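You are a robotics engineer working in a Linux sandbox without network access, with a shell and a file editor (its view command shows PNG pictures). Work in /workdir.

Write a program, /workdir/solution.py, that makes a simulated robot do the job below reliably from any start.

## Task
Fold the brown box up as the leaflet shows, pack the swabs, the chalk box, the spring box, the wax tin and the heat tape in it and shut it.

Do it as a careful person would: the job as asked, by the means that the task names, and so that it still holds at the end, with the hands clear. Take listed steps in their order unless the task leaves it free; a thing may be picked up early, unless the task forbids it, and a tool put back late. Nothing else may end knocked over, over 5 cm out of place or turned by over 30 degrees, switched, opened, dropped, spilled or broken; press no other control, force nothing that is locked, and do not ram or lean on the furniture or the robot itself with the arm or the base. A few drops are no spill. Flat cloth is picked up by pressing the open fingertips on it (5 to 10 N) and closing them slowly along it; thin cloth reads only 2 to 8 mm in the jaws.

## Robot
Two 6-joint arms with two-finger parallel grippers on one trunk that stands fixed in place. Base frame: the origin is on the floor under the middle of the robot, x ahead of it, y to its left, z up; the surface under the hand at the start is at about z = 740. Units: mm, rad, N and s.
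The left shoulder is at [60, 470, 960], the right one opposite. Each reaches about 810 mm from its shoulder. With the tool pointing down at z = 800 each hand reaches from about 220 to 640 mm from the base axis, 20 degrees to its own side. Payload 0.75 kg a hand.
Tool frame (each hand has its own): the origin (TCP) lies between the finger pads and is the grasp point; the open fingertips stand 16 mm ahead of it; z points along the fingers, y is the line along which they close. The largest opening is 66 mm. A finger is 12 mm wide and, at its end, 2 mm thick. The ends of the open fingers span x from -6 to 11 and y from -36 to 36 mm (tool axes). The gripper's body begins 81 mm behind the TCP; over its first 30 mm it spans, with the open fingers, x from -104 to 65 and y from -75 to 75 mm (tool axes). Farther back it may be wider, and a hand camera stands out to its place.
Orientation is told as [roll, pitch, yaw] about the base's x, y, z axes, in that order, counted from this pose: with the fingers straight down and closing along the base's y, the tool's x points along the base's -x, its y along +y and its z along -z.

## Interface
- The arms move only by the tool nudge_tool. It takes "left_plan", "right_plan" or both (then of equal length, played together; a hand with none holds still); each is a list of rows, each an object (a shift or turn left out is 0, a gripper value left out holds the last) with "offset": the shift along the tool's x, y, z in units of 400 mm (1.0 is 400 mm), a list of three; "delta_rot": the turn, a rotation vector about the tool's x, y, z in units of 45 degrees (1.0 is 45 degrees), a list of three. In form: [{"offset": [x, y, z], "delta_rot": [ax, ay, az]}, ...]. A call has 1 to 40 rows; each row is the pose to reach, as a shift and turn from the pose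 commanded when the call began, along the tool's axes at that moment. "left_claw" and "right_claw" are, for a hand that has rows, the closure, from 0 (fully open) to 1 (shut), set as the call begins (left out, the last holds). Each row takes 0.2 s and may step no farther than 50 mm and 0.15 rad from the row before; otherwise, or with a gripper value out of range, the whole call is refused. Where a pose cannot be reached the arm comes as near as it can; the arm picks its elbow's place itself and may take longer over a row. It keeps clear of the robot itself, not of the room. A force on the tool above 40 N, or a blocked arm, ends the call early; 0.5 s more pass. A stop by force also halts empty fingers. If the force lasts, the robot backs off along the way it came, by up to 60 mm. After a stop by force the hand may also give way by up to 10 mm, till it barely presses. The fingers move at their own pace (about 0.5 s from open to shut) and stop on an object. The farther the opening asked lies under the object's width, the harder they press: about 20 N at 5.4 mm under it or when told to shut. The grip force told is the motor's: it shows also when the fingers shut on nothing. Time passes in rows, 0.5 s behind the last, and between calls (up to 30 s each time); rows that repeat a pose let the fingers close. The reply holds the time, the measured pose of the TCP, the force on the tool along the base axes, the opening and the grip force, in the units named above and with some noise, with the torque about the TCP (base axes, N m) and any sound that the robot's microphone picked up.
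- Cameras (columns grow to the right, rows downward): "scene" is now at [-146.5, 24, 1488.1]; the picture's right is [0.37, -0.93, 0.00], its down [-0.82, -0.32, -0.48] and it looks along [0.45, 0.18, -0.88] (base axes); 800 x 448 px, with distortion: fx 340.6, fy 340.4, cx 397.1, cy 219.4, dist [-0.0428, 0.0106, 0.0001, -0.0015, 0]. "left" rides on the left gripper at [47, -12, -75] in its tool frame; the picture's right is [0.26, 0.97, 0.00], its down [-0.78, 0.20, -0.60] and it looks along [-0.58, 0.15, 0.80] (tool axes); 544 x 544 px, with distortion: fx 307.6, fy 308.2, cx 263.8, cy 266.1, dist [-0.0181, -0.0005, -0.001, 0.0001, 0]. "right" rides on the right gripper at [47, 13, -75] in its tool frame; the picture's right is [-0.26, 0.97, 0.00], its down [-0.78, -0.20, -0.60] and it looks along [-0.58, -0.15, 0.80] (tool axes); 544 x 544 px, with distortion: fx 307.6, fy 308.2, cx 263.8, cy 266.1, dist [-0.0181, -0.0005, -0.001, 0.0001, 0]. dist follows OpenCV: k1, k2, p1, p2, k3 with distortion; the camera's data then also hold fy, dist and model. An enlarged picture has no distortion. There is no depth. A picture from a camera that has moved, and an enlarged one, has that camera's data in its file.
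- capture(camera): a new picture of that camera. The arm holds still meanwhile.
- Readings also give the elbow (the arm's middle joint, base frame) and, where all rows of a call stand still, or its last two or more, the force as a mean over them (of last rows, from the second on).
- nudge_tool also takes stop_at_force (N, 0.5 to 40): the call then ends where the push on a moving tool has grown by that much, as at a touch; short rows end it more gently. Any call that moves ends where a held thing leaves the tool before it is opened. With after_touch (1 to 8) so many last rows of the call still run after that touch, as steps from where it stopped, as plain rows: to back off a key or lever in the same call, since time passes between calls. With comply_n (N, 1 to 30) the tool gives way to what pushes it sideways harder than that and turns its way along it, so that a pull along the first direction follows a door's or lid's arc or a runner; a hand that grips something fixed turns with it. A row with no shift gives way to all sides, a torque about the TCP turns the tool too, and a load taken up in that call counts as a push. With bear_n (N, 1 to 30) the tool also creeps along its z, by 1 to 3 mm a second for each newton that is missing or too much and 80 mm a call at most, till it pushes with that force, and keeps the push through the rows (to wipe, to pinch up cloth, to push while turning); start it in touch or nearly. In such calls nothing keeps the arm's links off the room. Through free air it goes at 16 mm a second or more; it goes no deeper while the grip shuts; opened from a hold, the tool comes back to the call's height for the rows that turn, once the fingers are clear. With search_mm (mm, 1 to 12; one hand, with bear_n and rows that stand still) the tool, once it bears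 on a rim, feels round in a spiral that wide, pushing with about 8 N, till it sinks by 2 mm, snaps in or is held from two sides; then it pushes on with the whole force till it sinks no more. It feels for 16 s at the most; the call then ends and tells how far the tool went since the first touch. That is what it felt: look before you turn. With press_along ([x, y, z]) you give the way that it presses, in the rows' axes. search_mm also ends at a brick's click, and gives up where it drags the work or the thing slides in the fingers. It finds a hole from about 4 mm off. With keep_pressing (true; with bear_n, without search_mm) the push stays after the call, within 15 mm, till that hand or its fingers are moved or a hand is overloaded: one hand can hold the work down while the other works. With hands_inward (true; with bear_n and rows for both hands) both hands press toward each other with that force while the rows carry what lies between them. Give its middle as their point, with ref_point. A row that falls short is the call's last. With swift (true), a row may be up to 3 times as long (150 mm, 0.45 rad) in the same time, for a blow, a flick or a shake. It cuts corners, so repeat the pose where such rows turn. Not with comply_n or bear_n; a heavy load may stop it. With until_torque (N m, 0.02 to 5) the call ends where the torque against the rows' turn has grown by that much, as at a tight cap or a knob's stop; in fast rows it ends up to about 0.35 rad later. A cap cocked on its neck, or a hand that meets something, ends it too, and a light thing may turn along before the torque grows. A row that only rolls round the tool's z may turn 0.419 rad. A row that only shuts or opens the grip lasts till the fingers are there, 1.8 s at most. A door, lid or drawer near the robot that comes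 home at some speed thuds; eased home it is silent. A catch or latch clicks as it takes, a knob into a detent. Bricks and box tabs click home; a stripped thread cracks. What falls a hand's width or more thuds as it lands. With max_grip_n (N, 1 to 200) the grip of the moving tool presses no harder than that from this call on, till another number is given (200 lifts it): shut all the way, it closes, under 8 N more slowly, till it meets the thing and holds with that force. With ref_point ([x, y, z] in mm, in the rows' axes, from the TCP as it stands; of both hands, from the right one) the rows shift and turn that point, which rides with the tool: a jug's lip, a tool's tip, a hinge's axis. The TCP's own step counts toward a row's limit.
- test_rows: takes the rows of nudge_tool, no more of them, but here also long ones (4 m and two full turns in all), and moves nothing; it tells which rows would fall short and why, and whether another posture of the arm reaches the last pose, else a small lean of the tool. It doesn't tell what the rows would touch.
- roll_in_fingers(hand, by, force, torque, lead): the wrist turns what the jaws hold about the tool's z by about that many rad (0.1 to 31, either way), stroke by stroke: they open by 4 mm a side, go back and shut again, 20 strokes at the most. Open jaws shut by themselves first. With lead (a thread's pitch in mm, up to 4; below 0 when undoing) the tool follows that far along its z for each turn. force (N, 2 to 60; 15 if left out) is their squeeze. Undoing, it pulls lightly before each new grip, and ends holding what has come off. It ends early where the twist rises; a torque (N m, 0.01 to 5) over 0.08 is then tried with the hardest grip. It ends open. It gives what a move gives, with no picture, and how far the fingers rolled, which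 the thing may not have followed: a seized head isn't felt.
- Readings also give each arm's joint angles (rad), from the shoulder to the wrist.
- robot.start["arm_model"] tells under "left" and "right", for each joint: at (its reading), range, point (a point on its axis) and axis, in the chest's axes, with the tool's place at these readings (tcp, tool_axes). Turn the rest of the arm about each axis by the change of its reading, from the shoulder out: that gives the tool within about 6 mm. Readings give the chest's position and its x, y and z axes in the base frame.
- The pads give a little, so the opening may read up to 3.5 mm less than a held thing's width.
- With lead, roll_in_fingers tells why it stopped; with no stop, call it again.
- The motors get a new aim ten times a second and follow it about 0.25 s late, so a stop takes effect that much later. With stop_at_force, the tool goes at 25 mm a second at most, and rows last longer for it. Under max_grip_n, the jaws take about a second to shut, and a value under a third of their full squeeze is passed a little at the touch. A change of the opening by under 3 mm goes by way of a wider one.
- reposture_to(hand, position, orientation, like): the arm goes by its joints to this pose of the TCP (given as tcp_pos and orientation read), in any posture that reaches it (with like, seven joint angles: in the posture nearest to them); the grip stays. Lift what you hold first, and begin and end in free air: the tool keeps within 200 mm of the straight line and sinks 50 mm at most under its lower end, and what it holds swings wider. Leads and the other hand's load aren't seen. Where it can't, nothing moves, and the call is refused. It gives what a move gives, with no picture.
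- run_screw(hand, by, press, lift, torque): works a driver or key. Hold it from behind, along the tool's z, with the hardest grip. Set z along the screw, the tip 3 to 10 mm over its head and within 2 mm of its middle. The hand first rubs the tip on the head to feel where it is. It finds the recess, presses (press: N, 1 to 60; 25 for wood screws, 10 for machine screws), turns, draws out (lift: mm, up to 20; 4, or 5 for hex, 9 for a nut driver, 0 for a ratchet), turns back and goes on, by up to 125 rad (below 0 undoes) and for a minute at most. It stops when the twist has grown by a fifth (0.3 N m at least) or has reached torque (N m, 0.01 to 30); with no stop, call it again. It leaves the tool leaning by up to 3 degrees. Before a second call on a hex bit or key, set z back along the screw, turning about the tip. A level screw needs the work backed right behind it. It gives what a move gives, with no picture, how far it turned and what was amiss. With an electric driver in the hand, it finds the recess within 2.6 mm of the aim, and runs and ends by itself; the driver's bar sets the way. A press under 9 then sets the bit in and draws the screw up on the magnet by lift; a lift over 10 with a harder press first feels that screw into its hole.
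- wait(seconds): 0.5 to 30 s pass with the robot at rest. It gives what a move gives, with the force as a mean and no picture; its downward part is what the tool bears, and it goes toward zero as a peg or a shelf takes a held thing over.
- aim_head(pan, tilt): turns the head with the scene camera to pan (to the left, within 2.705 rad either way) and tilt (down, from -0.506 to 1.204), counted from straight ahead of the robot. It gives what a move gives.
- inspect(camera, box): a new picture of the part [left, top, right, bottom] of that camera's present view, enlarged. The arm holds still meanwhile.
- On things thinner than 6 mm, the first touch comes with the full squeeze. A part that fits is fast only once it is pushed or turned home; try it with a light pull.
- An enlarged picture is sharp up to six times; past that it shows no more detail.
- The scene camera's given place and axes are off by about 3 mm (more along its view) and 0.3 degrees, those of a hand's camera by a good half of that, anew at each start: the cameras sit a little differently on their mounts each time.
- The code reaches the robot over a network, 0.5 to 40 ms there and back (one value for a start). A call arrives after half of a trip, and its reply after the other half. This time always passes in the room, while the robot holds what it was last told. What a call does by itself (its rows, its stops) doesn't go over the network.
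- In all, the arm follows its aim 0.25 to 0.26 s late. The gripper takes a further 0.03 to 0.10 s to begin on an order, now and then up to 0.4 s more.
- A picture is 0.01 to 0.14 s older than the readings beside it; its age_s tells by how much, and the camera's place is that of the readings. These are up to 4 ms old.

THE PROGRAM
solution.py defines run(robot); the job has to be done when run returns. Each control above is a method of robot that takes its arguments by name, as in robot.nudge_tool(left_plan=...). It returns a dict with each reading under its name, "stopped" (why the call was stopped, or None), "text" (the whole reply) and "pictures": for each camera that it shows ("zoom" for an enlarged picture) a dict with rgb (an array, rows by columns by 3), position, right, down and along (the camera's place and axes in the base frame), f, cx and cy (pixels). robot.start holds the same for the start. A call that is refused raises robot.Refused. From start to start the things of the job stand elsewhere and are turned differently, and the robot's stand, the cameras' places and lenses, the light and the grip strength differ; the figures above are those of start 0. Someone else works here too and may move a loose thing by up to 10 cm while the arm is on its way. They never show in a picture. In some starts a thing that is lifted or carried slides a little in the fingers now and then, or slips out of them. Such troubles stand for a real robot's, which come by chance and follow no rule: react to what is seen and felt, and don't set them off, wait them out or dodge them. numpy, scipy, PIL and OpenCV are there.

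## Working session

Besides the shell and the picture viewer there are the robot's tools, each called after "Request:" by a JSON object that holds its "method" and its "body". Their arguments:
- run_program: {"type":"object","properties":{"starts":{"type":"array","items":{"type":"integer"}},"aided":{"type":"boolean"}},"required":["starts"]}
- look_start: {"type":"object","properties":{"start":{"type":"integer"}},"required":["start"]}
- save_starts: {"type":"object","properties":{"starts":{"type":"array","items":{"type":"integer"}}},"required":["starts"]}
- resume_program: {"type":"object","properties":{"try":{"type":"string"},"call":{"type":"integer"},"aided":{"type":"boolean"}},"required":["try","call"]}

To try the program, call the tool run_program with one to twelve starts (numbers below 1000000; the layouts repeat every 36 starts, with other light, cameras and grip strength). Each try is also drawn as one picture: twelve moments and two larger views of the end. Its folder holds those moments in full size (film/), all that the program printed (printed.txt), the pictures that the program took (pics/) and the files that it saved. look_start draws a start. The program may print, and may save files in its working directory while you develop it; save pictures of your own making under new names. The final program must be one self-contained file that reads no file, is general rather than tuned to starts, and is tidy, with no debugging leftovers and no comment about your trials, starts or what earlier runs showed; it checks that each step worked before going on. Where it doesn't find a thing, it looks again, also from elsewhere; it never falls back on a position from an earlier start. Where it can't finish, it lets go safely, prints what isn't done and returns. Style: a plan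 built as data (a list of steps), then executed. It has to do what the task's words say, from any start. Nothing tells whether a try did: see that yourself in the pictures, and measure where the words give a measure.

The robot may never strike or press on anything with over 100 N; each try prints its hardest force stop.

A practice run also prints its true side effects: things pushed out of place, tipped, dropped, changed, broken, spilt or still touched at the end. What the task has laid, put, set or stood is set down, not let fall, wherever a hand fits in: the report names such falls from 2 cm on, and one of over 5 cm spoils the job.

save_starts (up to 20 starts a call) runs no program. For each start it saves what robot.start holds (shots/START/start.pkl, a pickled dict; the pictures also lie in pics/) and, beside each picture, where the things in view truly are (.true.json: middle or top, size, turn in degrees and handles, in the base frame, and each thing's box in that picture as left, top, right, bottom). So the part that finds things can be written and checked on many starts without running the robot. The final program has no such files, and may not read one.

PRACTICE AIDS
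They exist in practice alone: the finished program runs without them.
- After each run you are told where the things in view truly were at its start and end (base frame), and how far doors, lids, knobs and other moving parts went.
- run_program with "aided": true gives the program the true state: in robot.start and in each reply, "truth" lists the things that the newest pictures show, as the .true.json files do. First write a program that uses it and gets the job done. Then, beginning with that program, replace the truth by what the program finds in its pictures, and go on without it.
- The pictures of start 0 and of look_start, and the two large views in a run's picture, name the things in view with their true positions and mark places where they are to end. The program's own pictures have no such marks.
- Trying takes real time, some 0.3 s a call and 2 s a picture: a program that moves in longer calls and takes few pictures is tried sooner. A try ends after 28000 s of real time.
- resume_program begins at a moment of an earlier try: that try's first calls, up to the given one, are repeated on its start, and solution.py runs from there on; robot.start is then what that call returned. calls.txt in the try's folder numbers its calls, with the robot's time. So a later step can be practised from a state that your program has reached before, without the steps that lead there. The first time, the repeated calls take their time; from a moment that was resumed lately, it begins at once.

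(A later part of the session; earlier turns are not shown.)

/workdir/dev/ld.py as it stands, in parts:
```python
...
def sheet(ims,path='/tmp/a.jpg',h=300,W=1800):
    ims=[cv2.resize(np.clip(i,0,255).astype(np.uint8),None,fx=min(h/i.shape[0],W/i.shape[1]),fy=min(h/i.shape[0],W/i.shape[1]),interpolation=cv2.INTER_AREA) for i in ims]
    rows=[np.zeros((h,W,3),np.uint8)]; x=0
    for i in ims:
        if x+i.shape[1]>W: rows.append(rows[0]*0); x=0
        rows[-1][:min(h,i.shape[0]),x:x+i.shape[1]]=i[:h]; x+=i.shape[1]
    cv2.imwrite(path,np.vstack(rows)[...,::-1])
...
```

```bash
cd /workdir && cat src/s6_lid.py src/s2_arm.py
```

```text
# ---------------------------------------------------------------- the lid

def hold_front(job):
    """The left jaws take the finished front wall, draw the box to its place by it and hold it down there."""
    arm = job.left

    def pose(z):
        return job.box.at(0, 93.2, z), leaning(job, 0)

    if not arm.push.any():
        arm.work_with()
        hover(job, arm, lambda: pose(85), width=30)
        arm.approach(pose(8))
        arm.stay(width=0)
        check(5 < arm.width < 12, 'the front wall is not between the jaws')
        job.box.pose = job.packing_pose
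        arm.approach(pose(10))
        arm.move(pose(8), push=-10 * Z)


def release_front(job):
    """The left hand lets go of the front wall."""
    arm = job.left
    if arm.push.any():
        arm.shift(2 * Z, push=0 * Z)
        arm.stay(width=26)
        lift_off(arm, 100)


def restore_place(job):
    """Draws the box back to where it is packed, if it has been moved."""
    if norm((job.box.pose - job.packing_pose) * (1, 1, 2)) > 14:
        hold_front(job)
        release_front(job)


def raise_back(job):
    """The left hand tilts the box forward; a right finger goes under the lid and takes it and the back wall up."""
    arm, holder = job.right, job.left

    def tilt(angle, push):
        job.box.angles['floor'] = angle
        rot, shift = job.box.frames()['floor']
        holder.move((rot @ (0, 93.2, 8) + shift, leaning(job, angle)), spin=10, push=push)

    hold_front(job)
    if job.box.angles['back wall'] > 18:
        return
    arm.work_with(-OPEN / 2)
    hover(job, arm, lambda: (job.box.at(0, -420, 70), leaning(job, 56, 1)))
    try:
        tilt(10, 0 * Z)
        job.track(arm, ('floor', 'back wall'))
        place, rot = on_finger(job, BACK, [job.box.angles[name] for name in BACK])
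        check(place[2] > TABLE + 16, 'the lid does not come off the table')
        arm.approach((place - 12 * Z - 70 * job.box.rot[:, 1], rot))
        arm.move((place - 12 * Z, rot), (place, rot), speed=45)
        tilt(0, -12 * Z)
    finally:
        job.box.angles['floor'] = 0
    arm.move(*[on_finger(job, BACK, (back, min(back, 14), 0)) for back in range(10, 91, 5)], speed=110)
    job.wait(2)
    arm.move(*[on_finger(job, BACK, (back, 0, 0)) for back in range(90, 19, -5)], speed=140)
    arm.shift(20 * Z - 50 * job.box.rot[:, 1], speed=80)
    job.box.angles.update({'back wall': 30, 'lid': 2})
    job.track(arm, BACK, BACK[:1])
    check(job.box.angles['back wall'] > 18, 'the back wall does not stay up')


def fold_in(job, name, spot, pointing, over, least):
    """Takes a panel of the raised lid at a spot, the fingers pointing along it, and turns it in to the angle `over`."""
    arm, rest = job.right, 0.57 * over

    def pose(angle, back=0):
        rot, shift = job.box.bent(name, angle).frames()[name]
        along = rot @ (cosd(pointing), sind(pointing), 0)
        return rot @ np.r_[spot, CARD / 2] + shift - back * along, frame(along, cosd(pointing) * rot[:, 2])

    hold_front(job)
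    arm.work_with()
    start = max(job.box.angles[name], 20)
    while pointing > 100 and arm.posture(*pose(start, 125)) is None:
        pointing -= 2
    arm.travel(*pose(start, 70), width=OPEN)
    job.track(arm, BACK, BACK[:1])
    arm.approach(pose(start, 50), pose(start), width=40)
    arm.stay(width=0)
    check(arm.width > 1, f'the {name} is not between the jaws')
    arm.move(*[pose(angle) for angle in np.linspace(start, over, 12)], spin=42)
    job.wait(6)
    check(arm.width > 1, f'the {name} has slipped from the jaws')
    arm.move(*[pose(angle) for angle in np.linspace(over - 10, rest, 5)], spin=42)
    job.box.angles[name] = rest
    arm.stay(width=30)
    arm.move(pose(rest, 110), speed=90)
    job.track(arm, (*BACK, name), BACK[:1])
    check(job.box.angles[name] > least, f'the {name} springs back too far')


def flatten_flap(job):
    """The jaws slide over the lid's edge, which turns the flap on toward the lid, and press the two flat together."""
    arm = job.right

    def pose(depth, height):
        rot, shift = job.box.frames()['lid']
        return rot @ (0, depth - 327.5, height) + shift, frame(rot @ (cosd(70), sind(70), 0), rot[:, 2])

    hold_front(job)
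    arm.work_with()
    arm.shift(-100 * job.box.rot[:, 1], speed=120)
    arm.travel(*pose(-70, 8), width=50)
    job.track(arm, BACK, BACK[:1])
    arm.approach(pose(-16, 8), width=36)
    arm.move(pose(9, 8), speed=30)
    arm.move(pose(19, 5), width=22, speed=20)
    arm.stay(width=0)
    job.wait(2)
    flat = arm.width < 8
    arm.stay(width=26)
    arm.move(pose(-70, 8))
    check(flat, 'the flap has not been pressed against the lid')
    job.box.angles['flap'] = 100
    arm.stay(width=50)
    job.track(arm, BACK, BACK[:1])


def from_front(job, y, z):
    """The left hand's pose with both fingertips side by side along the front wall, pointing in over it."""
    yaw = job.box.pose[2]
    return job.box.at(0, y, z), downward(yaw + 90, 42, yaw - 90)


def lid_turn(job):
    """How far the lid has come over from lying flat; it is shut at 180 degrees."""
    return job.box.angles['back wall'] + job.box.angles['lid']


def on_lid(job, total, aside=48, tilt=-6):
    """The right hand's pose with one fingertip on the outside of the lid, which has come over by `total`."""
    lid = job.box.angles['lid']
    bend = lid + np.clip((total - lid_turn(job)) / 3, 0, max(0, 20 - lid))
    bend = total - 90 if total > 125 else max(total - 90, bend)
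    place, rot = on_edge(job, BACK[:2], (total - bend, bend), np.clip(104 - total, 42, 40 + total), 40, 15)
    across = job.box.rot @ (-cosd(tilt), sind(tilt) * sind(total), sind(tilt) * cosd(total))
    return place - aside * job.box.rot[:, 0], frame(rot[:, 2] - across * (across @ rot[:, 2]), across)


def swing_lid(job):
    """One right finger swings the lid over till its wings are in, while the left hand holds the box.

    The far wing goes in by itself.  The other finger tucks in the near wing, whose spring against the
    side wall then keeps the lid from rising again.
    """
    if lid_turn(job) > 140:
        return
    arm, holder = job.right, job.left
    restore_place(job)
    holder.work_with()
    hover(job, holder, lambda: from_front(job, 110, 100), unsure=BACK[:2])
    holder.press(*from_front(job, 86, 54), 24)
    holder.stay(push=-17 * Z)
    arm.work_with(-OPEN / 2)
    way = [on_lid(job, total, 66, np.interp(total, (45, 95), (18, 27)))
           for total in np.linspace(min(lid_turn(job) - 8, 95), 100, 14)]
    arm.travel(way[0][0] - 80 * way[0][1][:, 2], way[0][1], width=OPEN)
    arm.approach(way[0])
    arm.move(*way[1:], speed=100)
    arm.move(on_lid(job, 112, 56, 27), *[on_lid(job, total, 41, 27) for total in (121, 130, 138, 146)],
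             speed=35, push=4 * job.box.rot[:, 0])
    check(norm(arm.pose[0] - arm.aim[0]) < 14, 'the wings do not go inside the side walls')
    arm.move(on_lid(job, 147), push=0 * Z)
    holder.move(from_front(job, 92, 62), from_front(job, 140, 100), push=0 * Z)
    job.box.angles.update({'back wall': 90, 'lid': 57, 'near wing': 88, 'far wing': 88})


def guide_flap(job):
    """The left fingertips push in a flap that has come down on the front wall."""
    arm, guide = job.right, job.left
    arm.move(on_lid(job, 162), push=0 * Z)
    guide.work_with()
    guide.travel(*from_front(job, 140, 100), width=OPEN)
    job.box.angles['lid'] = 72
    job.track()
    guide.move(from_front(job, 115, 76), from_front(job, 80, 75), speed=30)
    arm.move(on_lid(job, 170), speed=25)
    guide.move(from_front(job, 105, 76), from_front(job, 140, 100))


def press_lid(job):
    """The right finger presses the lid home, with the flap inside the front wall."""
    arm = job.right

    def sinks(*totals):
        arm.move(*[on_lid(job, total) for total in totals], speed=35, push=-4 * Z)
        return arm.pose[0][2] < arm.aim[0][2] + 9

    swing_lid(job)
    arm.work_with(-OPEN / 2)
    if norm(arm.aim[0] - on_lid(job, 147)[0]) > 5:
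        hover(job, arm, lambda: on_lid(job, min(lid_turn(job) - 10, 150)))
    if not sinks(155, 164, 173):
        guide_flap(job)
        check(sinks(173), 'the flap does not go inside the front wall')
    check(sinks(177, 180), 'the lid does not go home')
    job.wait(8)
    arm.move(on_lid(job, 170), on_lid(job, 150), push=0 * Z)
    job.box.angles.update({'back wall': 90, 'lid': 90})
    job.park(arm)
    job.track(job.left, unknown=BACK[:2])
    check(lid_turn(job) > 175, 'the lid does not stay shut')
# ---------------------------------------------------------------- moving

FINGERTIPS = np.array([3.8, 0, 15.3])                    # middle of the fingers' ends, tool axes
OPEN = 66.0
GIVE = np.radians([0.9, 0.22, 0.25, 0.5, 0.6, 1.1])      # how far a joint yields to 1 N m from outside
SAG = np.radians([0, 0.175, 0.14, 0.6, 0.7, 0.5])        # ... and to 1 N m of the arm's weight
LAG = np.radians([0.1, 0.25, 0.22, 0.2, 0.26, 0.25])     # how far friction leaves it behind
LAG_BY_LOAD = np.radians([0, 0.09, 0.1, 0, 0, 0])
ROW_TIME = 0.2


def block(*spans):
    """Points that fill a block."""
    return np.stack(np.meshgrid(*[np.linspace(a, b, 2 + int((b - a) / 22)) for a, b in spans]), -1).reshape(-1, 3)


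HULL = np.vstack([block((-1, 9), (-35, 35), (-5, 15)), block((-20, 20), (-52, 52), (-60, -25)),
                  block((-33, 22), (-75, 75), (-108, -80)), block((-110, -35), (-25, 25), (-135, -92)),
                  block((40, 65), (-25, 25), (-92, -70)), block((-35, 35), (-35, 35), (-230, -120))])
BODY = np.flatnonzero(HULL[:, 2] < -65)                   # the hull without the fingers


def room_around(points):
    """The least distance of the points from the robot's base plate and from the leaflet."""
    x, y, z = points.T
    return min(np.maximum(x - 192, z - 845).min(), np.maximum(615 + 0.3 * (z - TABLE) - x, y - 110).min())


def eased(postures, times):
    """Resamples a joint path to rows that speed up and slow down gently."""
    count = int(np.ceil(times[-1] / ROW_TIME + 2.6))
    k = np.arange(count)
    speed = np.minimum(1, np.minimum((k + 1) / 2, ((count - k) / 4.2) ** 1.5))
    when = np.cumsum(speed) / speed.sum() * times[-1]
    return list(np.array([np.interp(when, times, joint) for joint in np.transpose(postures)]).T)


class Arm:
    """One soft arm.  Poses are those of the working point, which lies at `point` from the fingertips."""

    def __init__(self, rig, name, reply):
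        self.rig, self.name = rig, name
        self.offsets, self.tips = np.zeros(6), FINGERTIPS
        self.camera = CAMERA_PLACE[name], CAMERA_AXES[name]
        self.point, self.push, self.load = np.zeros(3), np.zeros(3), None
        self.heading, self.run, self.bias, self.trim = np.zeros(6), np.zeros(6), np.zeros((2, 6)), np.zeros(6)
        self.read(reply)
        self.lose_aim()
        self.give_up_aim()

    def read(self, reply):
        q = np.array(reply[self.name + '_joint angles'])[[0, 1, 3, 4, 5, 6]]
        told = Rotation.from_euler('xyz', reply[self.name + '_orientation']).as_matrix() @ FINGERS_DOWN
        # The angles are rounded more coarsely than the pose, so the pose refines them.
        tcp, rot = forward(self.name, q)
        weights = np.r_[8, 8, 8, 1500, 1500, 1500]
        gap = np.r_[reply[self.name + '_tcp_pos'] - tcp, log_rot(told @ rot.T)] * weights
        slope = jacobian(self.name, q) * weights[:, None]
        self.q = q + np.linalg.solve(slope.T @ slope + 1500**2 * np.eye(6), slope.T @ gap)
        self.force, self.width = np.array(reply[self.name + '_force']), reply[self.name + '_width']
        load = jacobian(self.name, q).T @ np.r_[self.force / 1000, reply[self.name + '_torque']]
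        self.strain = -GIVE * load - SAG * gravity_torque(self.name, q)

    def lose_aim(self):
        """After a stop the robot aims at the pose of that moment; the motors' strain tells about where that was."""
        self.sent, self.lost = forward(self.name, self.q + self.strain), True

    def give_up_aim(self):
        self.goal, self.order = self.q, self.q + self.strain
        self.heading, self.push, self.trim = np.zeros(6), np.zeros(3), np.zeros(6)

    def regain_aim(self):
        """Makes the robot's aim known again; only in free air."""
        if self.lost:
            tcp, rot = forward(self.name, self.order)
            angles = Rotation.from_matrix(rot @ FINGERS_DOWN).as_euler('xyz')
            self.rig.call('reposture_to', hand=self.name, position=tcp.tolist(), orientation=angles.tolist(),
                          like=np.insert(self.order, 2, 0).tolist())
            self.sent, self.lost = (tcp, rot), False

    def work_with(self, y=0.0, z=0.0):
        self.point = np.array([0, y, z], float)

    def pose_at(self, q):
        tcp, rot = forward(self.name, q + self.offsets)
        return tcp + rot @ (self.tips + self.point), rot

    @property
    def pose(self):
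        return self.pose_at(self.q)

    @property
    def aim(self):
        return self.pose_at(self.goal)

    def hull_at(self, q):
        tcp, rot = forward(self.name, q + self.offsets)
        return tcp + (np.vstack([HULL, self.load.outline]) if self.load else HULL) @ rot.T

    def camera_at(self, q):
        tcp, rot = forward(self.name, q + self.offsets)
        return tcp + rot @ self.camera[0], rot @ self.camera[1]

    def posture(self, place, rot):
        q = inverse(self.name, place - rot @ (self.tips + self.point), rot)
        if q is None or np.any(q - self.offsets < JOINT_LOW) or np.any(q - self.offsets > JOINT_HIGH):
            return None
        return q - self.offsets

    def _posture_near(self, place, rot, last):
        """The next posture along a path; damped, so that the forearm does not spin at a straight wrist."""
        weights, q = np.r_[1, 1, 1, 60, 60, 60], last
        damping = np.diag([0.3, 0.3, 0.3, 0.1 + 150 * np.exp(-(last[4] / 0.3) ** 2), 0.1, 0.1])
        for _ in range(3):
            now, axes = self.pose_at(q)
            slope = jacobian(self.name, q + self.offsets, self.tips + self.point) * weights[:, None]
            gap = np.r_[place - now, log_rot(rot @ axes.T)] * weights
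            q = q + np.linalg.solve(slope.T @ slope + damping, slope.T @ gap - damping @ (q - last))
        if norm(self.pose_at(q)[0] - place) > 3 or np.any(q < JOINT_LOW) or np.any(q > JOINT_HIGH):
            raise Unreachable(f'the {self.name} hand cannot reach {np.round(place)}')
        return q

    def _order_for(self, q, push):
        """The angles to ask for, so that the arm comes to rest at q and pushes with `push`."""
        step, self.goal = q - self.goal, q
        self.run = np.where(step * self.run < 0, step, self.run + step)
        self.heading = np.clip(self.heading + step / np.radians(0.06), -1, 1)
        if max(norm(push), norm(self.push)) > 14:
            self.heading = np.zeros(6)
        weight, share = gravity_torque(self.name, q), (1 + self.heading) / 2
        load = jacobian(self.name, q, self.tips + self.point)[:3].T @ push / 1000
        return (q - SAG * weight + self.heading * (LAG + LAG_BY_LOAD * np.abs(weight)) + GIVE * load
                + share * self.bias[1] + (1 - share) * self.bias[0] + self.trim)

    def _play(self, path, width=None, push=None, grip=None):
        push, poses = self.push if push is None else np.asarray(push, float), []
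        self.rig.busy = self
        for row, q in enumerate(path, 1):
            before = self.order
            self.order = self._order_for(q, self.push + (push - self.push) * min(1, row / min(3, len(path))))
            (a, rot_a), (b, rot_b) = forward(self.name, before), forward(self.name, self.order)
            parts = int(1 + max(norm(b - a) / 47, norm(log_rot(rot_a.T @ rot_b)) / 0.143))
            for posture in np.linspace(before, self.order, parts + 1)[1:]:
                posture[4] = np.copysign(max(abs(posture[4]), 0.012), posture[4])      # a dead straight wrist locks
                poses.append(forward(self.name, posture))
        options = {} if grip is None else {'max_grip_n': grip}
        if width is not None:
            options[self.name + '_claw'] = float(np.clip(1 - width / OPEN, 0, 1))
        self._send(poses, **options)
        self.push = push

    def _send(self, poses, **options):
        """Plays poses of the TCP as rows.  Goes on where the jaws lose a thing: the caller checks their width."""
        while poses:
            (start, axes), rows = self.sent, []
            for tcp, rot in poses[:40]:
                if norm(log_rot(axes.T @ rot)) > 2.9:
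                    break
                self.sent = tcp, rot
                rows.append({'offset': (axes.T @ (tcp - start) / 400).tolist(),
                             'delta_rot': (log_rot(axes.T @ rot) / (np.pi / 4)).tolist()})
            stop = self.rig.call('nudge_tool', **{self.name + '_plan': rows}, **options)['stopped']
            poses, options = poses[len(rows) if not stop else self._restore(stop, len(poses)):], {}

    def _restore(self, stop, count):
        """Gives the other arm back the aim that a stop took from it; returns how many rows are done."""
        other = self.rig.other(self)
        other._send([forward(other.name, other.order)] * 2)
        row = re.search(r'row (\d+)', stop)
        return max(0, min(int(row[1]) if row else count, count) - 2)

    def _learn(self):
        """Learns from a move through free air how far each joint lags in each direction."""
        error = self.goal - self.q + self.trim
        for joint in np.flatnonzero((np.abs(self.run) > 0.03) & (np.abs(error) < 0.015) & (not self.lost)):
            self.bias[int(self.run[joint] > 0), joint] += 0.3 * error[joint]

    def move(self, *poses, speed=60, spin=30, **options):
        """Goes straight through the poses.  Options: width of the jaws, their grip, and the push to keep."""
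        postures, times = [self.goal], [0]
        start, axes = self.aim
        for place, rot in poses:
            shift, twist = place - start, log_rot(axes.T @ rot)
            parts = int(1 + max(norm(shift) / 8, np.degrees(norm(twist)) / 2.5))
            for k in range(1, parts + 1):
                postures.append(self._posture_near(start + shift * k / parts, axes @ exp_rot(twist * k / parts),
                                                   postures[-1]))
                times.append(times[-1] + max(norm(shift) / parts / speed, np.degrees(norm(twist)) / parts / spin,
                                             np.abs(postures[-1] - postures[-2]).max() / 0.8, 1e-4))
            start, axes = place, rot
        self._play(eased(postures, times), **options)

    def stay(self, **options):
        """Changes the jaws or the push without moving."""
        self._play([self.goal] * 2, **options)

    def _way_to(self, q):
        """Postures that lead to q, with the arm raised at the shoulder as far as it takes to keep clear."""
        obstacles, ways = cKDTree(self.rig.obstacles(self)), []

        def room(posture):
            hull = self.hull_at(posture)
            return min(obstacles.query(hull, distance_upper_bound=30)[0].min(), hull[:, 2].min() - TABLE,
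                       room_around(hull) + 15, 30)

        shares = np.linspace(0, 1, 17)
        for rise in np.arange(0, 0.5, 0.08):
            way = self.goal + np.outer(0.5 - cosd(180 * shares) / 2, q - self.goal)
            way[:, 1] -= rise * np.minimum(1, 1.5 * sind(180 * shares))
            rooms = [room(posture) for posture in way]
            if min(rooms) > min(rooms[0], rooms[-1]) - 4:
                return way
            ways.append((min(rooms), way))
        return max(ways, key=lambda option: option[0])[1]

    def swing(self, q, **options):
        """Goes to a posture by the joints, through free air."""
        self.regain_aim()
        way = self._way_to(q)
        poses = [forward(self.name, posture) for posture in way]
        times = [max(norm(b[0] - a[0]) / 220, norm(log_rot(a[1].T @ b[1])) / 0.68, np.abs(step).max() / 0.8, 1e-4)
                 for a, b, step in zip(poses, poses[1:], np.diff(way, axis=0))]
        self.trim = np.zeros(6)
        self._play(eased(way, np.cumsum([0] + times)), push=0 * Z, **options)
        self._learn()

    def travel(self, place, rot, **options):
        q = self.posture(place, rot)
        if q is None:
            raise Unreachable(f'the {self.name} hand cannot reach {np.round(place)}')
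        self.swing(q, **options)

    def approach(self, *poses, **options):
        """Like move, but through free air and to the millimetre."""
        self.move(*poses, **options)
        self._learn()
        self.settle()

    def settle(self):
        """Makes up for what the arm has stayed short or gone too far."""
        for _ in range(2):
            if norm(self.pose[0] - self.aim[0]) < 1.5 or norm(self.force) > 25:
                break
            error = np.clip(self.goal - self.q, -0.015, 0.015)
            back = (error * self.heading <= 0) & (np.abs(error) > 0.002)
            self.heading = np.where(back, np.sign(error), self.heading)
            self.trim = np.where(back, -0.6 * error, self.trim + 0.7 * error)
            self.stay()

    def press(self, place, rot, force):
        """Sets the working point down at the place and pushes down on it."""
        self.approach((place + 4 * Z, rot), speed=45)
        self.move((place - Z, rot), speed=15, push=-force * Z)
        self.accept_place()
        if not force - 3 < self.force[2] < force + 6:
            self.stay(push=self.push - Z * np.clip(force - self.force[2], 0, 8))

    def accept_place(self):
        """Takes the place where the working point has been stopped as its aim."""
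        self.goal = self._posture_near(self.pose[0], self.aim[1], self.goal)

    def shift(self, by, **options):
        place, rot = self.aim
        self.move((place + by, rot), **options)

    def draw_back(self):
        """Stops pushing, lets go of card and draws the hand back along its fingers."""
        self.work_with()
        self.goal = self.q
        with suppress(Unreachable):
            self.shift(3 * Z, push=0 * Z)
            if 1 < self.width < 26 and not self.load:
                self.stay(width=40, grip=200)
            self.shift(10 * Z - 60 * self.aim[1][:, 2], grip=200)


class Rig:
    """The robot: two arms and the cameras."""

    def __init__(self, robot):
        self.robot, self.sounds = robot, ''
        self.left, self.right = self.arms = [Arm(self, name, robot.start) for name in ('left', 'right')]
        self.head_error, self.busy = np.zeros(6), self.right

    def other(self, arm):
        return self.left if arm is self.right else self.right

    def call(self, control, **arguments):
        try:
            reply = getattr(self.robot, control)(**arguments)
        except self.robot.Refused as refusal:
            raise Failed(f'{control} was refused: {refusal}') from None
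        if 'left_tcp_pos' in reply:
            self.sounds += ' '.join(re.findall('heard:(.*)', reply['text']))
            for arm in self.arms:
                arm.read(reply)
            stop = reply['stopped'] or ('out of reach' if 'out of reach' in reply['text'] else None)
            for arm in self.arms if stop else ():
                arm.lose_aim()
            if stop and 'left the tool' not in stop:
                for arm in self.arms:
                    arm.give_up_aim()
                raise Failed(f'a move ended early: {stop}')
        return reply

    def wait(self, seconds):
        self.call('wait', seconds=seconds)

    def look(self, arm=None, part=None):
        """A View from the arm's camera or else the head's; `part` of the picture is enlarged."""
        camera = arm.name if arm else 'scene'
        if part is None:
            picture = self.call('capture', camera=camera)['pictures'][camera]
        else:
            picture = self.call('inspect', camera=camera, box=[int(v) for v in part])['pictures']['zoom']
        view = View(picture, camera, arm.q if arm else None)
        self.place_camera(view)
        return view

    def place_camera(self, view):
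        if view.camera == 'scene':
            view.place = view.given[0] + self.head_error[:3]
            view.axes = exp_rot(np.radians(self.head_error[3:])) @ view.given[1]
        else:
            view.place, view.axes = getattr(self, view.camera).camera_at(view.joints)
```

```bash
cd /workdir && ls runs | tail -20; d=$(ls -d runs/097*166* | head -1); ls $d; cat $d/printed.txt; tail -80 $d/calls.txt | cut -c1-220; cat dev/hooks.py; cat dev/e1.py; cat mk.sh
```

```text
095_start1033
095_start110
095_start112
095_start27
096_start1005
096_start109
096_start110
096_start112
097_start156
097_start157
097_start158
097_start159
097_start160
097_start161
097_start162
097_start163
097_start164
097_start165
097_start166
097_start167
calls.txt
film
film.png
pics
printed.txt
solution.py
Could not fold up the far side: a move ended early: stopped in row 9 (right hand): the force on the tool passed its limit at 40 N (the readings are from after the stop); the commanded pose is now the measured one.
Could not fold up the far side: the far side is not between the jaws.
Could not fold up the far side: the far side is not between the jaws.
Could not fold up the far side: the far side is not between the jaws.
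Could not fold up the far side: the far side is not between the jaws.
Not done: fold up the far side; fold up the near side; square the near side; fold in the near back ear; fold in the near front ear; square the far side; fold in the far back ear; fold in the far front ear; fold up the front wall; roll it over; press its tabs into the slots; fold up the back wall; fold in the far wing; fold in the near wing; fold in the flap; crease the flap; let go of the front wall; pack the swabs; pack the chalk box; pack the spring box; pack the wax tin; pack the heat tape; swing the lid over with its wings inside; press the lid shut; take the hands away.
101 167.0 s inspect
102 170.6 s nudge_tool
103 170.6 s inspect
104 170.6 s capture
105 173.6 s nudge_tool
106 175.1 s nudge_tool
107 176.1 s nudge_tool
108 180.0 s nudge_tool
109 181.8 s nudge_tool
110 181.8 s inspect
111 181.9 s capture
112 185.7 s nudge_tool
113 185.7 s inspect
114 185.8 s capture
115 187.9 s nudge_tool
116 189.7 s nudge_tool
117 191.2 s nudge_tool
118 192.3 s nudge_tool
119 194.6 s nudge_tool
120 196.2 s nudge_tool
121 198.6 s nudge_tool
122 199.7 s nudge_tool
123 202.1 s nudge_tool
124 202.8 s reposture_to
125 204.3 s nudge_tool
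126 205.9 s nudge_tool
127 206.6 s reposture_to
128 210.4 s nudge_tool
129 210.4 s inspect
130 214.3 s nudge_tool
131 214.3 s inspect
132 214.4 s capture
133 216.7 s nudge_tool
134 218.1 s nudge_tool
135 219.2 s nudge_tool
136 221.5 s nudge_tool
137 222.7 s nudge_tool
138 225.0 s nudge_tool
139 226.6 s nudge_tool
140 227.9 s nudge_tool
141 231.4 s nudge_tool
142 231.5 s inspect
143 235.4 s nudge_tool
144 235.4 s inspect
145 235.5 s capture
146 237.8 s nudge_tool
147 238.8 s nudge_tool
148 239.9 s nudge_tool
149 242.2 s nudge_tool
150 243.4 s nudge_tool
151 245.7 s nudge_tool
152 247.2 s nudge_tool
153 248.6 s nudge_tool
154 252.1 s nudge_tool
155 252.1 s inspect
156 256.1 s nudge_tool
157 256.1 s inspect
158 256.1 s capture
159 258.5 s nudge_tool
160 259.8 s nudge_tool
161 261.0 s nudge_tool
162 263.5 s nudge_tool
163 264.6 s nudge_tool
164 267.0 s nudge_tool
165 268.5 s nudge_tool
166 269.9 s nudge_tool
167 273.5 s nudge_tool
168 273.5 s inspect
169 277.4 s nudge_tool
170 277.4 s inspect
171 277.5 s capture
172 279.9 s nudge_tool
173 281.3 s nudge_tool
174 282.5 s nudge_tool
175 284.8 s nudge_tool
176 285.9 s nudge_tool
177 288.3 s nudge_tool
178 289.8 s nudge_tool
179 291.2 s nudge_tool
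180 294.7 s nudge_tool
# ---- DEV
import builtins
def print(*a,**k):
    with open('log.txt','a') as f: builtins.print(*a,file=f)
    if str(a[0]).startswith(('FAILED','Not','DONE','Could')) or 'DRY' in globals(): builtins.print(' '.join(map(str,a))[:150+900*('DRY' in globals())])
import sys,pickle,os,re; sys.path.insert(0,'/workdir/dev')
from vis0 import true_box
np.set_printoptions(precision=1,suppress=True,linewidth=200)
SHORT={'right side':'nS','left side':'fS','front wall':'FW','back wall':'BW','wall top':'WT','inner wall':'IW','right front ear':'nF','left front ear':'fF','right back ear':'nB','left back ear':'fB','lid':'lid','lid flap':'flap','right lid wing':'nW','left lid wing':'fW'}
class D: n=0; t=0; truth=[]; ang={}; snaps=[]; log=[]; views=[]; box=None; verbose=False; things={}; shown={}; steps=0
def tstr(full=False):
    if D.box is None: return ''
    return 'B%.0f,%.0f,%.0f,%.0f t%d '%(*D.box['centre'],wrap(D.box['yaw']+180),D.box['tilt'])+' '.join('%s=%.0f'%(k,v) for k,v in D.ang.items() if (abs(v)>1.5 if full else abs(v-D.shown.get(k,0))>1.5) and not D.shown.update({k:v}))
def st(tag,a): print(D.n,'%.0f'%D.t,tag,a.name[0],'e',a.pose[0]-a.aim[0],'z%.1f'%(a.pose[0][2]-740),'w',a.width,'F',np.round(a.force).astype(int),*(['o%.0f'%norm(a.rig.other(a).force)] if hasattr(a.rig,'arms') and a.rig.other(a).push.any() else []),tstr())
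class Spy:
    def __init__(s,robot): s.r=robot; s.start=robot.start; s.Refused=robot.Refused; s.note(robot.start)
    def note(s,r):
        D.t=r.get('time_s',D.t)
        if r.get('truth'):
            D.truth=r['truth']; D.ang={}
            for t in r['truth']:
                D.things[t['name']]=t
                if t['name']=='brown box': D.box=t
            for k,v in SHORT.items():
                for t in r['truth']:
                    if t['name'][10:]==k: D.ang[v]=t['now']
    def __getattr__(s,name):
        def f(**k):
            r=getattr(s.r,name)(**k); D.n+=1; s.note(r); D.last=r
            ex=[l for l in r.get('text','').split('\n') if re.search('sound|heard|short|click',l)]
            if r.get('stopped') or ex: print('!!',D.n,str(r.get('stopped'))[:90],str(ex)[:200])
            return r
        return f
Arm.strain=0
_play0=Arm._play
def _play1(a,*p,**k):
    try: _play0(a,*p,**k)
    finally:
        D.log.append((D.n,a.name,a.q,a.goal,a.order,a.heading,a.force,a.width,a.run,a.push,a.strain,a.lost))
        if D.verbose:
            f=sys._getframe(1)
            while f.f_code.co_name in('move','stay','swing','travel','approach','settle','press','shift'): g=f; f=f.f_back
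            st(f'{f.f_code.co_name}+{f.f_lineno-f.f_code.co_firstlineno}',a)
Arm._play=_play1
_look0=Rig.look
def _look1(*p,**k): v=_look0(*p,**k); D.views.append(v); return v
Rig.look=_look1
def tile(im,tag):
    s=min(533/im.shape[1],299/im.shape[0]); im=cv2.resize(im,None,fx=s,fy=s,interpolation=cv2.INTER_AREA)[:299,:533]; o=np.zeros((299,533,3),np.uint8); o[:im.shape[0],:im.shape[1]]=im
    cv2.putText(o,tag,(4,14),0,.5,(255,0,0),1,cv2.LINE_AA); D.snaps.append(o)
    k=(len(D.snaps)-1)//9; S=D.snaps[k*9:]; S=S+[o*0]*(-len(S)%3)
    cv2.imwrite(f'snaps{k}.jpg',np.vstack([np.hstack(S[i:i+3]) for i in range(0,len(S),3)])[...,::-1])
def snap(job,tag,P=None,span=133,cam='scene'):
    if cam=='scene':
        u,v=job.overview.project(P); u=np.clip(u,span/2,799-span/2); v=np.clip(v,span*.28,447-span*.28)
        im=job.call('inspect',camera='scene',box=[int(u-span/2),int(v-span*.28),int(u+span/2),int(v+span*.28)])['pictures']['zoom']['rgb']
    else: im=job.call('capture',camera=cam)['pictures'][cam]['rgb'][40:400]
    tile(im,tag); 
def draw(v,box):
    im=np.clip(v.rgb,0,255).astype(np.uint8)
    for P,c in((v.edges,(255,0,0)),(v.silhouette(box)[1],(0,0,255))):
        for p in P: cv2.circle(im,tuple(np.round(p).astype(int).tolist()),1,c,-1)
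    return im
class _P(pickle.Pickler):
    def persistent_id(s,o):
        if isinstance(o,Spy): return 'spy'
        if isinstance(o,type) and globals().get(o.__name__) is o and o.__module__==Arm.__module__: return o.__name__
def save(job,name):
    _P(open(name+'.pkl','wb')).dump((job,D.n,D.log,D.steps)); print('CHECKPOINT',name,D.n,'%.0f'%D.t,tstr(True))
def load(robot,path):
    spy=Spy(robot) if robot else None
    class U(pickle.Unpickler):
        def persistent_load(s,k): return spy if k=='spy' else globals()[k]
    job,D.n,D.log,D.steps=U(open('/workdir/runs/'+path+'.pkl','rb')).load(); return job
_track0=Job.track
def _track1(job,arm=None,unsure=(),unknown=()):
    n=len(D.views); b0=Box(job.box.pose,job.box.angles)
    try: return _track0(job,arm,unsure,unknown)
    finally:
        V=D.views[n:]
        print(D.n,'%.0f'%D.t,'track',job.box.pose,' '.join('%s=%.0f/%.0f'%(''.join(w[0] for w in k.split()),job.box.angles[k],D.ang.get(MINE.get(k),np.nan)) for k in dict.fromkeys((*unknown,*unsure))),*[v.votes(job.box) for v in V],'|',tstr())
        if 'DRY' not in globals():
            pickle.dump(dict(views=[dict(jpg=cv2.imencode('.jpg',v.rgb.clip(0,255).astype(np.uint8),[1,96])[1],f=v.f,c=v.centre,place=v.place,axes=v.axes,given=v.given,camera=v.camera) for v in V],before=vars(b0),after=vars(job.box),truth={k:D.ang.get(v) for k,v in MINE.items()},unsure=unsure,unknown=unknown),open(f'tr{D.n:03d}.pkl','wb'))
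        del D.views[:]
Job.track=_track1
MINE={k.replace('right','near').replace('left','far').replace('lid ',''):v for k,v in SHORT.items()}
_find0=Thing.find
def _find1(t,v,area):
    r=_find0(t,v,area); T=D.things.get(t.name)
    print(D.n,'find',t.name,v.camera,r and t.pose,'%.2f'%getattr(t, "score", 0),T and (T['centre'],T['yaw'],T['tilt']))
    return r
Thing.find=_find1
def steps(job,plan,upto=99):
    job.robot.note(job.robot.start)
    for k,step in list(enumerate(plan))[D.steps:upto]:
        try: carry_out(job,step)
        except Failed as e:
            print('FAILED',k,e,tstr(True)); save(job,'fail')
            with suppress(Failed): stand_back(job)
            return
        D.steps=k+1; save(job,f'c{k+1}')
    print('DONE',tstr(True))
def run(robot):
    t=robot.start['time_s']; D.verbose=1
    if t<1: job=Job(Spy(robot))
    else:
        import glob
        key=np.r_[robot.start['left_joint angles'],robot.start['right_joint angles']][[0,1,3,4,5,6,7,8,10,11,12,13]]; C=[]
        for f in sorted(glob.glob('/workdir/runs/*/log.txt'))[-150:]:
            for m in re.finditer(r'CHECKPOINT (\w+) \d+ (\d+)',open(f).read()):
                if abs(int(m[2])-t)<1.1:
                    p=f.split('/')[-2]+'/'+m[1]
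                    with suppress(Exception):
                        j=load(None,p); C.append((norm(np.r_[j.left.q,j.right.q]-key),p))
        print('DONE loading',min(C)); job=load(robot,min(C)[1])
    steps(job,PLAN)
cd /workdir; cat src/s*.py dev/hooks.py dev/e1.py > solution.py
```

```bash
cd /workdir && ls runs/097_start166/pics | tail -20; cat dev/ld.py; cat dev/ed.py; cat src/s3_vision.py
```

```text
161_right.json
161_right.png
172_zoom.json
172_zoom.png
175_zoom.json
175_zoom.png
176_right.json
176_right.png
187_zoom.json
187_zoom.png
189_zoom.json
189_zoom.png
190_right.json
190_right.png
201_zoom.json
201_zoom.png
203_zoom.json
203_zoom.png
205_right.json
205_right.png
"""from ld import * : the solution's names plus picture loaders"""
import sys,os,json,glob,pickle
os.makedirs('/tmp/dry',exist_ok=True)
_src=''.join(open(f).read() for f in sorted(glob.glob('/workdir/src/s*.py')))+open('/workdir/dev/hooks.py').read()
DRY=True
exec(compile(_src,'/tmp/dry/sol.py','exec'),globals()); open('/tmp/dry/sol.py','w').write(_src)
print=builtins.print
def pic(f):
    p=json.load(open(f[:-4]+'.json')); p['rgb']=cv2.imread(f)[...,::-1]; return p
def view(f): return View(pic(f),'scene' if 'scene' in f or 'zoom' in f else 'left' if 'left' in f else 'right')
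def sheet(ims,path='/tmp/a.jpg',h=300,W=1800):
    ims=[cv2.resize(np.clip(i,0,255).astype(np.uint8),None,fx=min(h/i.shape[0],W/i.shape[1]),fy=min(h/i.shape[0],W/i.shape[1]),interpolation=cv2.INTER_AREA) for i in ims]
    rows=[np.zeros((h,W,3),np.uint8)]; x=0
    for i in ims:
        if x+i.shape[1]>W: rows.append(rows[0]*0); x=0
        rows[-1][:min(h,i.shape[0]),x:x+i.shape[1]]=i[:h]; x+=i.shape[1]
    cv2.imwrite(path,np.vstack(rows)[...,::-1])
def masks(v):
    im=v.rgb*0.6; im[v.card]+=(90,0,0); im[v.table]+=(0,0,90)
    im=np.ascontiguousarray(np.clip(im,0,255).astype(np.uint8))
    for p in v.edges: cv2.circle(im,tuple(np.round(p).astype(int).tolist()),1,(0,255,0),-1)
    return im
def rec(f):
    r=pickle.load(open(f,'rb')); V=[]
    for d in r['views']:
        g=d['given']; v=View(dict(position=g[0],right=g[1][:,0],down=g[1][:,1],along=g[1][:,2],f=d['f'],cx=d['c'][0],cy=d['c'][1],rgb=unblur(cv2.imdecode(d['jpg'],1),max(.8,d['f']/900))),d['camera'])
        v.place,v.axes=d['place'],d['axes']; V.append(v)
    r['views']=V; r['before']=Box(**r['before']); r['after']=Box(**r['after']); return r
def unblur(im,s): im=im.astype(np.float32); return np.clip(2*im-cv2.GaussianBlur(im,(0,0),s),0,255)
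def P(f): return f if "." in f else "/workdir/src/"+f+".py"
def edit(f,*pairs):
    f=P(f)
    s=open(f).read()
    for a,b in zip(pairs[::2],pairs[1::2]):
        assert s.count(a)==1,(f,a,s.count(a)); s=s.replace(a,b)
    open(f,'w').write(s)
def between(f,a,b,new):
    f=P(f)
    s=open(f).read(); i=s.index(a); j=len(s) if b is None else s.index(b,i+1)
    open(f,'w').write(s[:i]+new+s[j:])
# ---------------------------------------------------------------- the box

CARD = 3.0


def _panels():
    """Name -> (parent, point on the crease, direction away from it, outline) on the flat blank.

    The origin is the middle of the floor, y points to the front wall and x to the far side.
    """
    def mirrored(*half):
        return list(half) + [(-x, y) for x, y in half[::-1]]

    panels = {
        'floor': (None, (0, 98), (0, -1), mirrored((106.5, -96.6), (106.5, 96.6))),
        'front wall': ('floor', (0, 96.6), (0, 1), mirrored((108, 96.6), (108, 144.6))),
        'wall top': ('front wall', (0, 144.6), (0, 1), mirrored((104, 144.6), (103.6, 151.4))),
        'inner wall': ('wall top', (0, 151.4), (0, 1), mirrored((103.6, 151.4), (101, 196.7))),
        'back wall': ('floor', (0, -96.6), (0, -1), mirrored((106.5, -96.6), (106.5, -144.8))),
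        'lid': ('back wall', (0, -144.8), (0, -1), mirrored((103, -144.8), (103, -327.5))),
        'flap': ('lid', (0, -327.5), (0, -1), mirrored((97.5, -327.5), (86, -367)))}
    for side, s in (('near', -1), ('far', 1)):
        for name, parent, point, away, outline in (
                ('side', 'floor', (106.5, 0), (1, 0), [(106.5, -93.7), (154.7, -93.7), (154.7, 93.7), (106.5, 93.7)]),
                ('front ear', side + ' side', (131, 93.2), (0, 1),
                 [(110, 93.2), (153, 93.2), (153, 133), (143, 152.5), (110, 152.5)]),
                ('back ear', side + ' side', (131, -93.2), (0, -1),
                 [(110, -93.2), (153, -93.2), (153, -129), (143, -149), (110, -149)]),
                ('tab', 'inner wall', (59, 196.7), (0, 1), [(41, 196), (77, 196), (75, 199.7), (43, 199.7)]),
                ('wing', 'lid', (103, -250), (1, 0), [(103, -151), (110, -153), (120, -160), (130, -171.5),
                                                      (136, -181.5), (142, -195), (142, -305.5), (103, -321)])):
            flip = np.array([s, 1])
            panels[f'{side} {name}'] = (parent, point * flip, away * flip, outline * flip)
    return {name: (parent, np.r_[point, CARD / 2], np.r_[away, 0.], np.array(outline, float))
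            for name, (parent, point, away, outline) in panels.items()}


def _rims():
    """Points along the rims of both faces of all panels: panel number, place and tangent."""
    rows = []
    for number, (_, _, _, outline) in enumerate(PANELS.values()):
        for a, b in zip(outline, np.roll(outline, -1, 0)):
            for t in np.linspace(0.002, 0.998, 2 + int(norm(b - a) / 4)):
                rows += [(number, np.r_[a + (b - a) * t, z], np.r_[unit(b - a), 0]) for z in (0, CARD)]
    return [np.array(part) for part in zip(*rows)]


PANELS = _panels()
RIM_PANEL, RIM_POINT, RIM_TANGENT = _rims()


class Box:
    """The place of the box (x, y, yaw) and the angles of its creases."""

    def __init__(self, pose, angles=None):
        self.pose = np.array(pose, float)
        self.angles = dict(angles or dict.fromkeys(PANELS, 0.0))

    @property
    def rot(self):
        return turn(Z, self.pose[2])

    def at(self, x, y, z=0.0):
        return np.r_[self.pose[:2], TABLE] + self.rot @ np.array([x, y, z], float)

    def bent(self, name, angle):
        return Box(self.pose, {**self.angles, name: angle})

    def frames(self):
        """For each panel the rotation and shift that take the flat blank to the base frame."""
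        out = {None: (self.rot, self.at(0, 0))}
        for name, (parent, point, away, _) in PANELS.items():
            rot, shift = out[parent]
            bent = rot @ turn((away[1], -away[0], 0), self.angles[name])
            out[name] = bent, shift + (rot - bent) @ point
        del out[None]
        return out

    def rims(self, pick=slice(None), step=0.0):
        rots, shifts = (np.array(part)[RIM_PANEL[pick]] for part in zip(*self.frames().values()))
        return np.einsum('nij,nj->ni', rots, RIM_POINT[pick] + step * RIM_TANGENT[pick]) + shifts

    def surface(self):
        """Points all over the panels."""
        rims = self.rims()
        middles = np.array([rims[RIM_PANEL == panel].mean(0) for panel in range(len(PANELS))])[RIM_PANEL]
        return np.vstack([rims[1::2]] + [(rims + share * (middles - rims))[1::6] for share in (0.3, 0.6, 0.9)])


# ---------------------------------------------------------------- seeing

CAMERA_PLACE = {'left': np.array([47.2, -12.4, -75.2]), 'right': np.array([47.2, 12.4, -76.0])}
CAMERA_AXES = {'left': exp_rot(np.radians([-31.16, -23.97, 72.43])),
               'right': exp_rot(np.radians([-25.69, -33.36, 100.79]))}


class View:
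    """A picture without lens distortion, with its camera's place and the card and table in it."""

    def __init__(self, picture, camera, joints=None):
        self.camera, self.joints = camera, joints
        self.given = np.array(picture['position']), np.array([picture[k] for k in ('right', 'down', 'along')]).T
        self.place, self.axes = self.given
        self.f, self.centre = picture['f'], np.array([picture['cx'], picture['cy']])
        rgb = np.asarray(picture['rgb'], np.float32)
        if picture.get('dist') is not None:
            lens, ideal = (np.array([[self.f, 0, self.centre[0]], [0, fy, self.centre[1]], [0, 0, 1]])
                           for fy in (picture.get('fy', self.f), self.f))
            rgb = cv2.undistort(rgb, lens, np.array(picture['dist'], float), None, ideal)
        self.rgb = cv2.GaussianBlur(rgb, (0, 0), max(0.8, self.f / 900))
        self._sort_colours()
        self.edges, self.normals = self._card_edges()
        self.cuts = self._cut_edges()

    def _sort_colours(self):
        """Gives colours as they differ from the table's, and tells card from table by their warmth."""
        logs, full = np.log(self.rgb + 8), np.clip((self.rgb - 240) / 12, 0, 1)
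        warm, green, light = logs @ (1, 0, -1), logs @ (-0.5, 1, -0.5), self.rgb.mean(-1)
        pixels = np.argwhere(light[::3, ::3] > 75) * 3
        x, y, _ = self.on_plane(pixels[:, ::-1], TABLE).T
        on_table = tuple(pixels[(x > 260) & (x < 640) & (y > -600) & (y < 260)].T)
        # Overexposure fills red, which turns brown to yellow, and then green, which makes that pale.
        self.glare, pale = full[on_table][:, 1].sum() / (len(on_table[0]) + 1), np.clip(warm / 0.42, 0, 1)
        brown = warm + (self.glare > 0.15) * full[..., 1] * 0.42 * (np.cbrt(pale) - pale)
        tint = green - np.clip(green - 0.13 * brown, 0, 0.1 * full[..., 0])
        samples = np.dstack([brown, tint, light, warm])[on_table]
        samples = samples[np.abs(samples[:, 1] - 0.1 * samples[:, 0]) < 0.1]
        table, contrast = np.array([0, 0, 160, 0]), 0.42 - 0.16 * self.glare
        for _ in range(4):
            warmer = samples[:, 0] > table[0] + contrast / 2
            if np.sum(~warmer) > 60:
                table = np.median(samples[~warmer], axis=0)
            if np.sum(warmer) > 60:
                contrast = np.clip(np.median(samples[warmer, 0]) - table[0], 0.28, 0.56)
        self.brown, tint, self.warm, self.green = brown - table[0], tint - table[1], warm - table[3], green - table[1]
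        self.light, self.level = light / table[2], contrast / 2
        self.card = ((self.brown * np.clip(self.light / 0.8, 0.67, 1) > self.level) & (self.brown < 0.9)
                     & (self.light > 0.22 + 0.2 * self.glare) & (np.abs(tint - 0.13 * self.brown) < 0.09))
        self.table = (np.abs(self.brown) < self.level) & (np.abs(self.green) < 0.09) & (self.light > 0.5)

    def _card_edges(self):
        """Points where card borders on the table, and the directions there that lead off the card."""
        over, points = self.brown - self.level, []
        for a, b, step in ((over[:-1], over[1:], (0, 1)), (over[:, :-1], over[:, 1:], (1, 0))):
            crossing = a * b < 0
            points.append(np.argwhere(crossing)[:, ::-1] + np.outer(a[crossing] / (a - b)[crossing], step))
        points = np.vstack(points)
        slope = np.gradient(cv2.GaussianBlur(over, (0, 0), 1.5))
        normals = -np.array([map_coordinates(s, points.T[::-1], order=1) for s in slope[::-1]]).T
        normals /= np.linalg.norm(normals, axis=1, keepdims=True) + 1e-9
        keep, reach = np.ones(len(points), bool), max(1, self.f / 700)
        for mask, offset in ((self.card, -2.5), (self.card, -4), (self.table, 3.5), (self.table, 6)):
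            keep &= map_coordinates(mask, (points + offset * reach * normals).T[::-1], order=0)
        keep = np.flatnonzero(keep)
        keep = keep[::1 + len(keep) // 1200]
        return points[keep], normals[keep]

    def _cut_edges(self):
        """How much each pixel looks like a cut edge of the card, which shows as a thin dark line."""
        size = (2 * int(max(self.f, 1000) / 230) + 1,) * 2
        dark = 1 - self.light / (cv2.morphologyEx(self.light, cv2.MORPH_CLOSE, np.ones(size)) + 1e-3)
        brown = cv2.erode(self.brown, np.ones((5, 5))) > 1.3 * self.level
        return cv2.GaussianBlur(np.clip(dark, 0, 0.25) * brown, (0, 0), size[0] / 6)

    def project(self, points):
        local = (np.asarray(points, float) - self.place) @ self.axes
        return self.centre + self.f * local[..., :2] / np.maximum(local[..., 2:], 1e-3)

    def on_plane(self, pixels, z):
        """Where the rays through the pixels meet the level z."""
        pixels = np.atleast_2d(pixels)
        rays = np.c_[(pixels - self.centre) / self.f, np.ones(len(pixels))] @ self.axes.T
        return self.place + rays * ((z - self.place[2]) / np.minimum(rays[:, 2:], -1e-3))

    def from_above(self, layers, cells, z):
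        """Layers of the picture at the places `cells` (rows by columns by x, y) on the level z."""
        pixels = self.project(np.dstack([cells, np.full(cells.shape[:2], z)]))
        return cv2.remap(layers.astype(np.float32), np.clip(pixels, -9, 9999).astype(np.float32), None, cv2.INTER_LINEAR)

    def silhouette(self, box):
        """The rim points on the outline of the box: their numbers, pixels and outward normals."""
        points = box.rims()
        ahead = (points - self.place) @ self.axes[:, 2] > 20
        pixels = self.project(points)
        normals = (self.project(box.rims(step=0.1)) - pixels)[:, ::-1] * (1, -1)
        normals /= np.linalg.norm(normals, axis=1, keepdims=True) + 1e-12
        near = np.flatnonzero(ahead & np.all((pixels > -60) & (pixels < np.add(self.card.shape[::-1], 60)), 1))
        numbers, normals = np.r_[near, near], np.vstack([normals[near], -normals[near]])
        for panel in range(len(PANELS)):
            own = pixels[ahead & (RIM_PANEL == panel)].astype(np.float32)
            if len(own) > 2:
                hull = cv2.approxPolyDP(cv2.convexHull(own), 0.05, True)[:, 0].astype(float)
                sides = (np.roll(hull, -1, 0) - hull)[:, ::-1] * (1, -1)
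                free = ((pixels[numbers] + 0.25 * normals) @ sides.T > (hull * sides).sum(1)).any(1)
                numbers, normals = numbers[free], normals[free]
        return numbers, pixels[numbers], normals

    def matches(self, box, reach):
        """Pairs the seen edges with the outline: rim numbers, seen pixels and normals."""
        numbers, pixels, normals = self.silhouette(box)
        if not len(numbers) or not len(self.edges):
            return numbers[:0], pixels[:0], normals[:0]
        gap = 2 * self.f / norm(box.at(0, 0)[2] - self.place[2])
        weight = 2 * (reach + gap)
        distance, nearest = cKDTree(np.c_[pixels, weight * normals]).query(np.c_[self.edges, weight * self.normals])
        good = distance < 2.5 * reach + gap
        return numbers[nearest[good]], self.edges[good], normals[nearest[good]]

    def votes(self, box, panels=tuple(PANELS)):
        """How many points on the outline of these panels the picture bears out, and how many it belies."""
        numbers, pixels, normals = self.silhouette(box)
        own = np.isin(RIM_PANEL[numbers], [list(PANELS).index(name) for name in panels])
        reach = 4 * max(1, self.f / 600) * normals[own]
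        inside, outside = (pixels[own] - reach).T[::-1], (pixels[own] + reach).T[::-1]
        card_in, table_in, card_out, table_out = (map_coordinates(mask, where, order=0)
                                                  for where in (inside, outside) for mask in (self.card, self.table))
        covered = map_coordinates(cv2.dilate(self.mask(box), np.ones((3, 3))), outside, order=0) > 0
        trust = min(1, 2 - 2 * self.glare)      # in a glare, card may look as white as the table
        return np.array([np.sum(card_in & table_out), trust * np.sum(table_in | card_out & ~covered)])

    def likeness(self, box):
        """How much more card than table the box covers, and how well its rims lie on cut edges (about in mm2)."""
        mask, scale = self.mask(box) > 0, (self.place[2] - TABLE) / self.f
        cuts = map_coordinates(self.cuts, self.project(box.rims()).T[::-1], order=1)
        return (int(self.card[mask].sum()) - int(self.table[mask].sum())) * scale**2 + 60 * cuts.sum()

    def mask(self, box):
        mask, points = np.zeros(self.card.shape, np.uint8), box.rims()
        ahead = (points - self.place) @ self.axes[:, 2] > 20
        pixels = np.round(self.project(points[ahead])).astype(np.int32)
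        for panel in np.unique(RIM_PANEL[ahead]):
            cv2.fillConvexPoly(mask, cv2.convexHull(pixels[RIM_PANEL[ahead] == panel]), 1)
        return mask


def fit_outline(views, model, spread, reaches):
    """Fits changes of parameters, each within about its `spread`, to the card's edges in the views.

    model(change) places the views' cameras and returns the Box.  `reaches` are the distances (in
    pixels of an unenlarged picture) over which edges are paired, round by round.
    """
    spread = np.asarray(spread, float)
    x = np.zeros(len(spread))
    zooms = [max(1, view.f / 600) for view in views]
    for reach in reaches:
        box = model(x * spread)
        pairs = [view.matches(box, reach * zoom) for view, zoom in zip(views, zooms)]

        def errors(values):
            rims = model(values * spread).rims()
            return [((view.project(rims[numbers]) - seen) * normals).sum(1) / zoom
                    for view, zoom, (numbers, seen, normals) in zip(views, zooms, pairs)]

        error = np.concatenate(errors(x))
        slope = np.array([(np.concatenate(errors(x + 1e-3 * e)) - error) / 1e-3 for e in np.eye(len(x))]).T
        step = np.zeros(len(x))
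        for _ in range(4):
            weights = 1 / (1 + (2 * (error + slope @ step) / reach) ** 2) / (4 * reach**2)
            stiffness = (slope.T * weights) @ slope + np.eye(len(x))
            step = -np.linalg.solve(stiffness, (slope.T * weights) @ error + x)
        x = x + step
    return x * spread


def search_box(view, box, yaws):
    """The pose on the whole table at which the box's shadow-picture best covers the card in the view."""
    cell, corner, half = 4.0, np.array([-300., -1100]), 110
    grid = np.stack(np.meshgrid(np.arange(370), np.arange(450)), -1) * cell + corner
    evidence = view.from_above(1.0 * view.card - view.table, grid, TABLE + CARD)
    evidence[grid[..., 0] < 235] = 0
    found = []
    for yaw in yaws:
        flat = view.on_plane(view.project(Box([*box.pose[:2], yaw], box.angles).rims()), TABLE + CARD)
        cells = np.round(((flat[:, :2] - box.pose[:2]) / cell + half) * 16).astype(np.int32)
        shape = np.zeros((2 * half + 1,) * 2, np.float32)
        for panel in range(len(PANELS)):
            cv2.fillConvexPoly(shape, cv2.convexHull(cells[RIM_PANEL == panel]), 1, shift=4)
        _, score, _, where = cv2.minMaxLoc(cv2.matchTemplate(evidence, shape, cv2.TM_CCORR))
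        found.append((score / shape.sum(), *(corner + np.add(where, half) * cell), yaw))
    score, *pose = max(found)
    return score, np.array(pose)
```

```bash
cd /workdir/dev && ls ../runs/097_start166/pics/*.png | tail -22 | xargs -n1 basename | tr '\n' ' '; python -c "
from ld import *
fs=sorted(glob.glob('../runs/097_start166/pics/*.png'))[-15:-6]
sheet([cv2.imread(f)[...,::-1] for f in fs],h=350)
"
```

```text
106_zoom.png 107_zoom.png 110_left.png 125_zoom.png 128_zoom.png 129_right.png 136_zoom.png 137_right.png 139_zoom.png 140_right.png 158_zoom.png 160_zoom.png 161_right.png 172_zoom.png 175_zoom.png 176_right.png 187_zoom.png 189_zoom.png 190_right.png 201_zoom.png 203_zoom.png 205_right.png 
```

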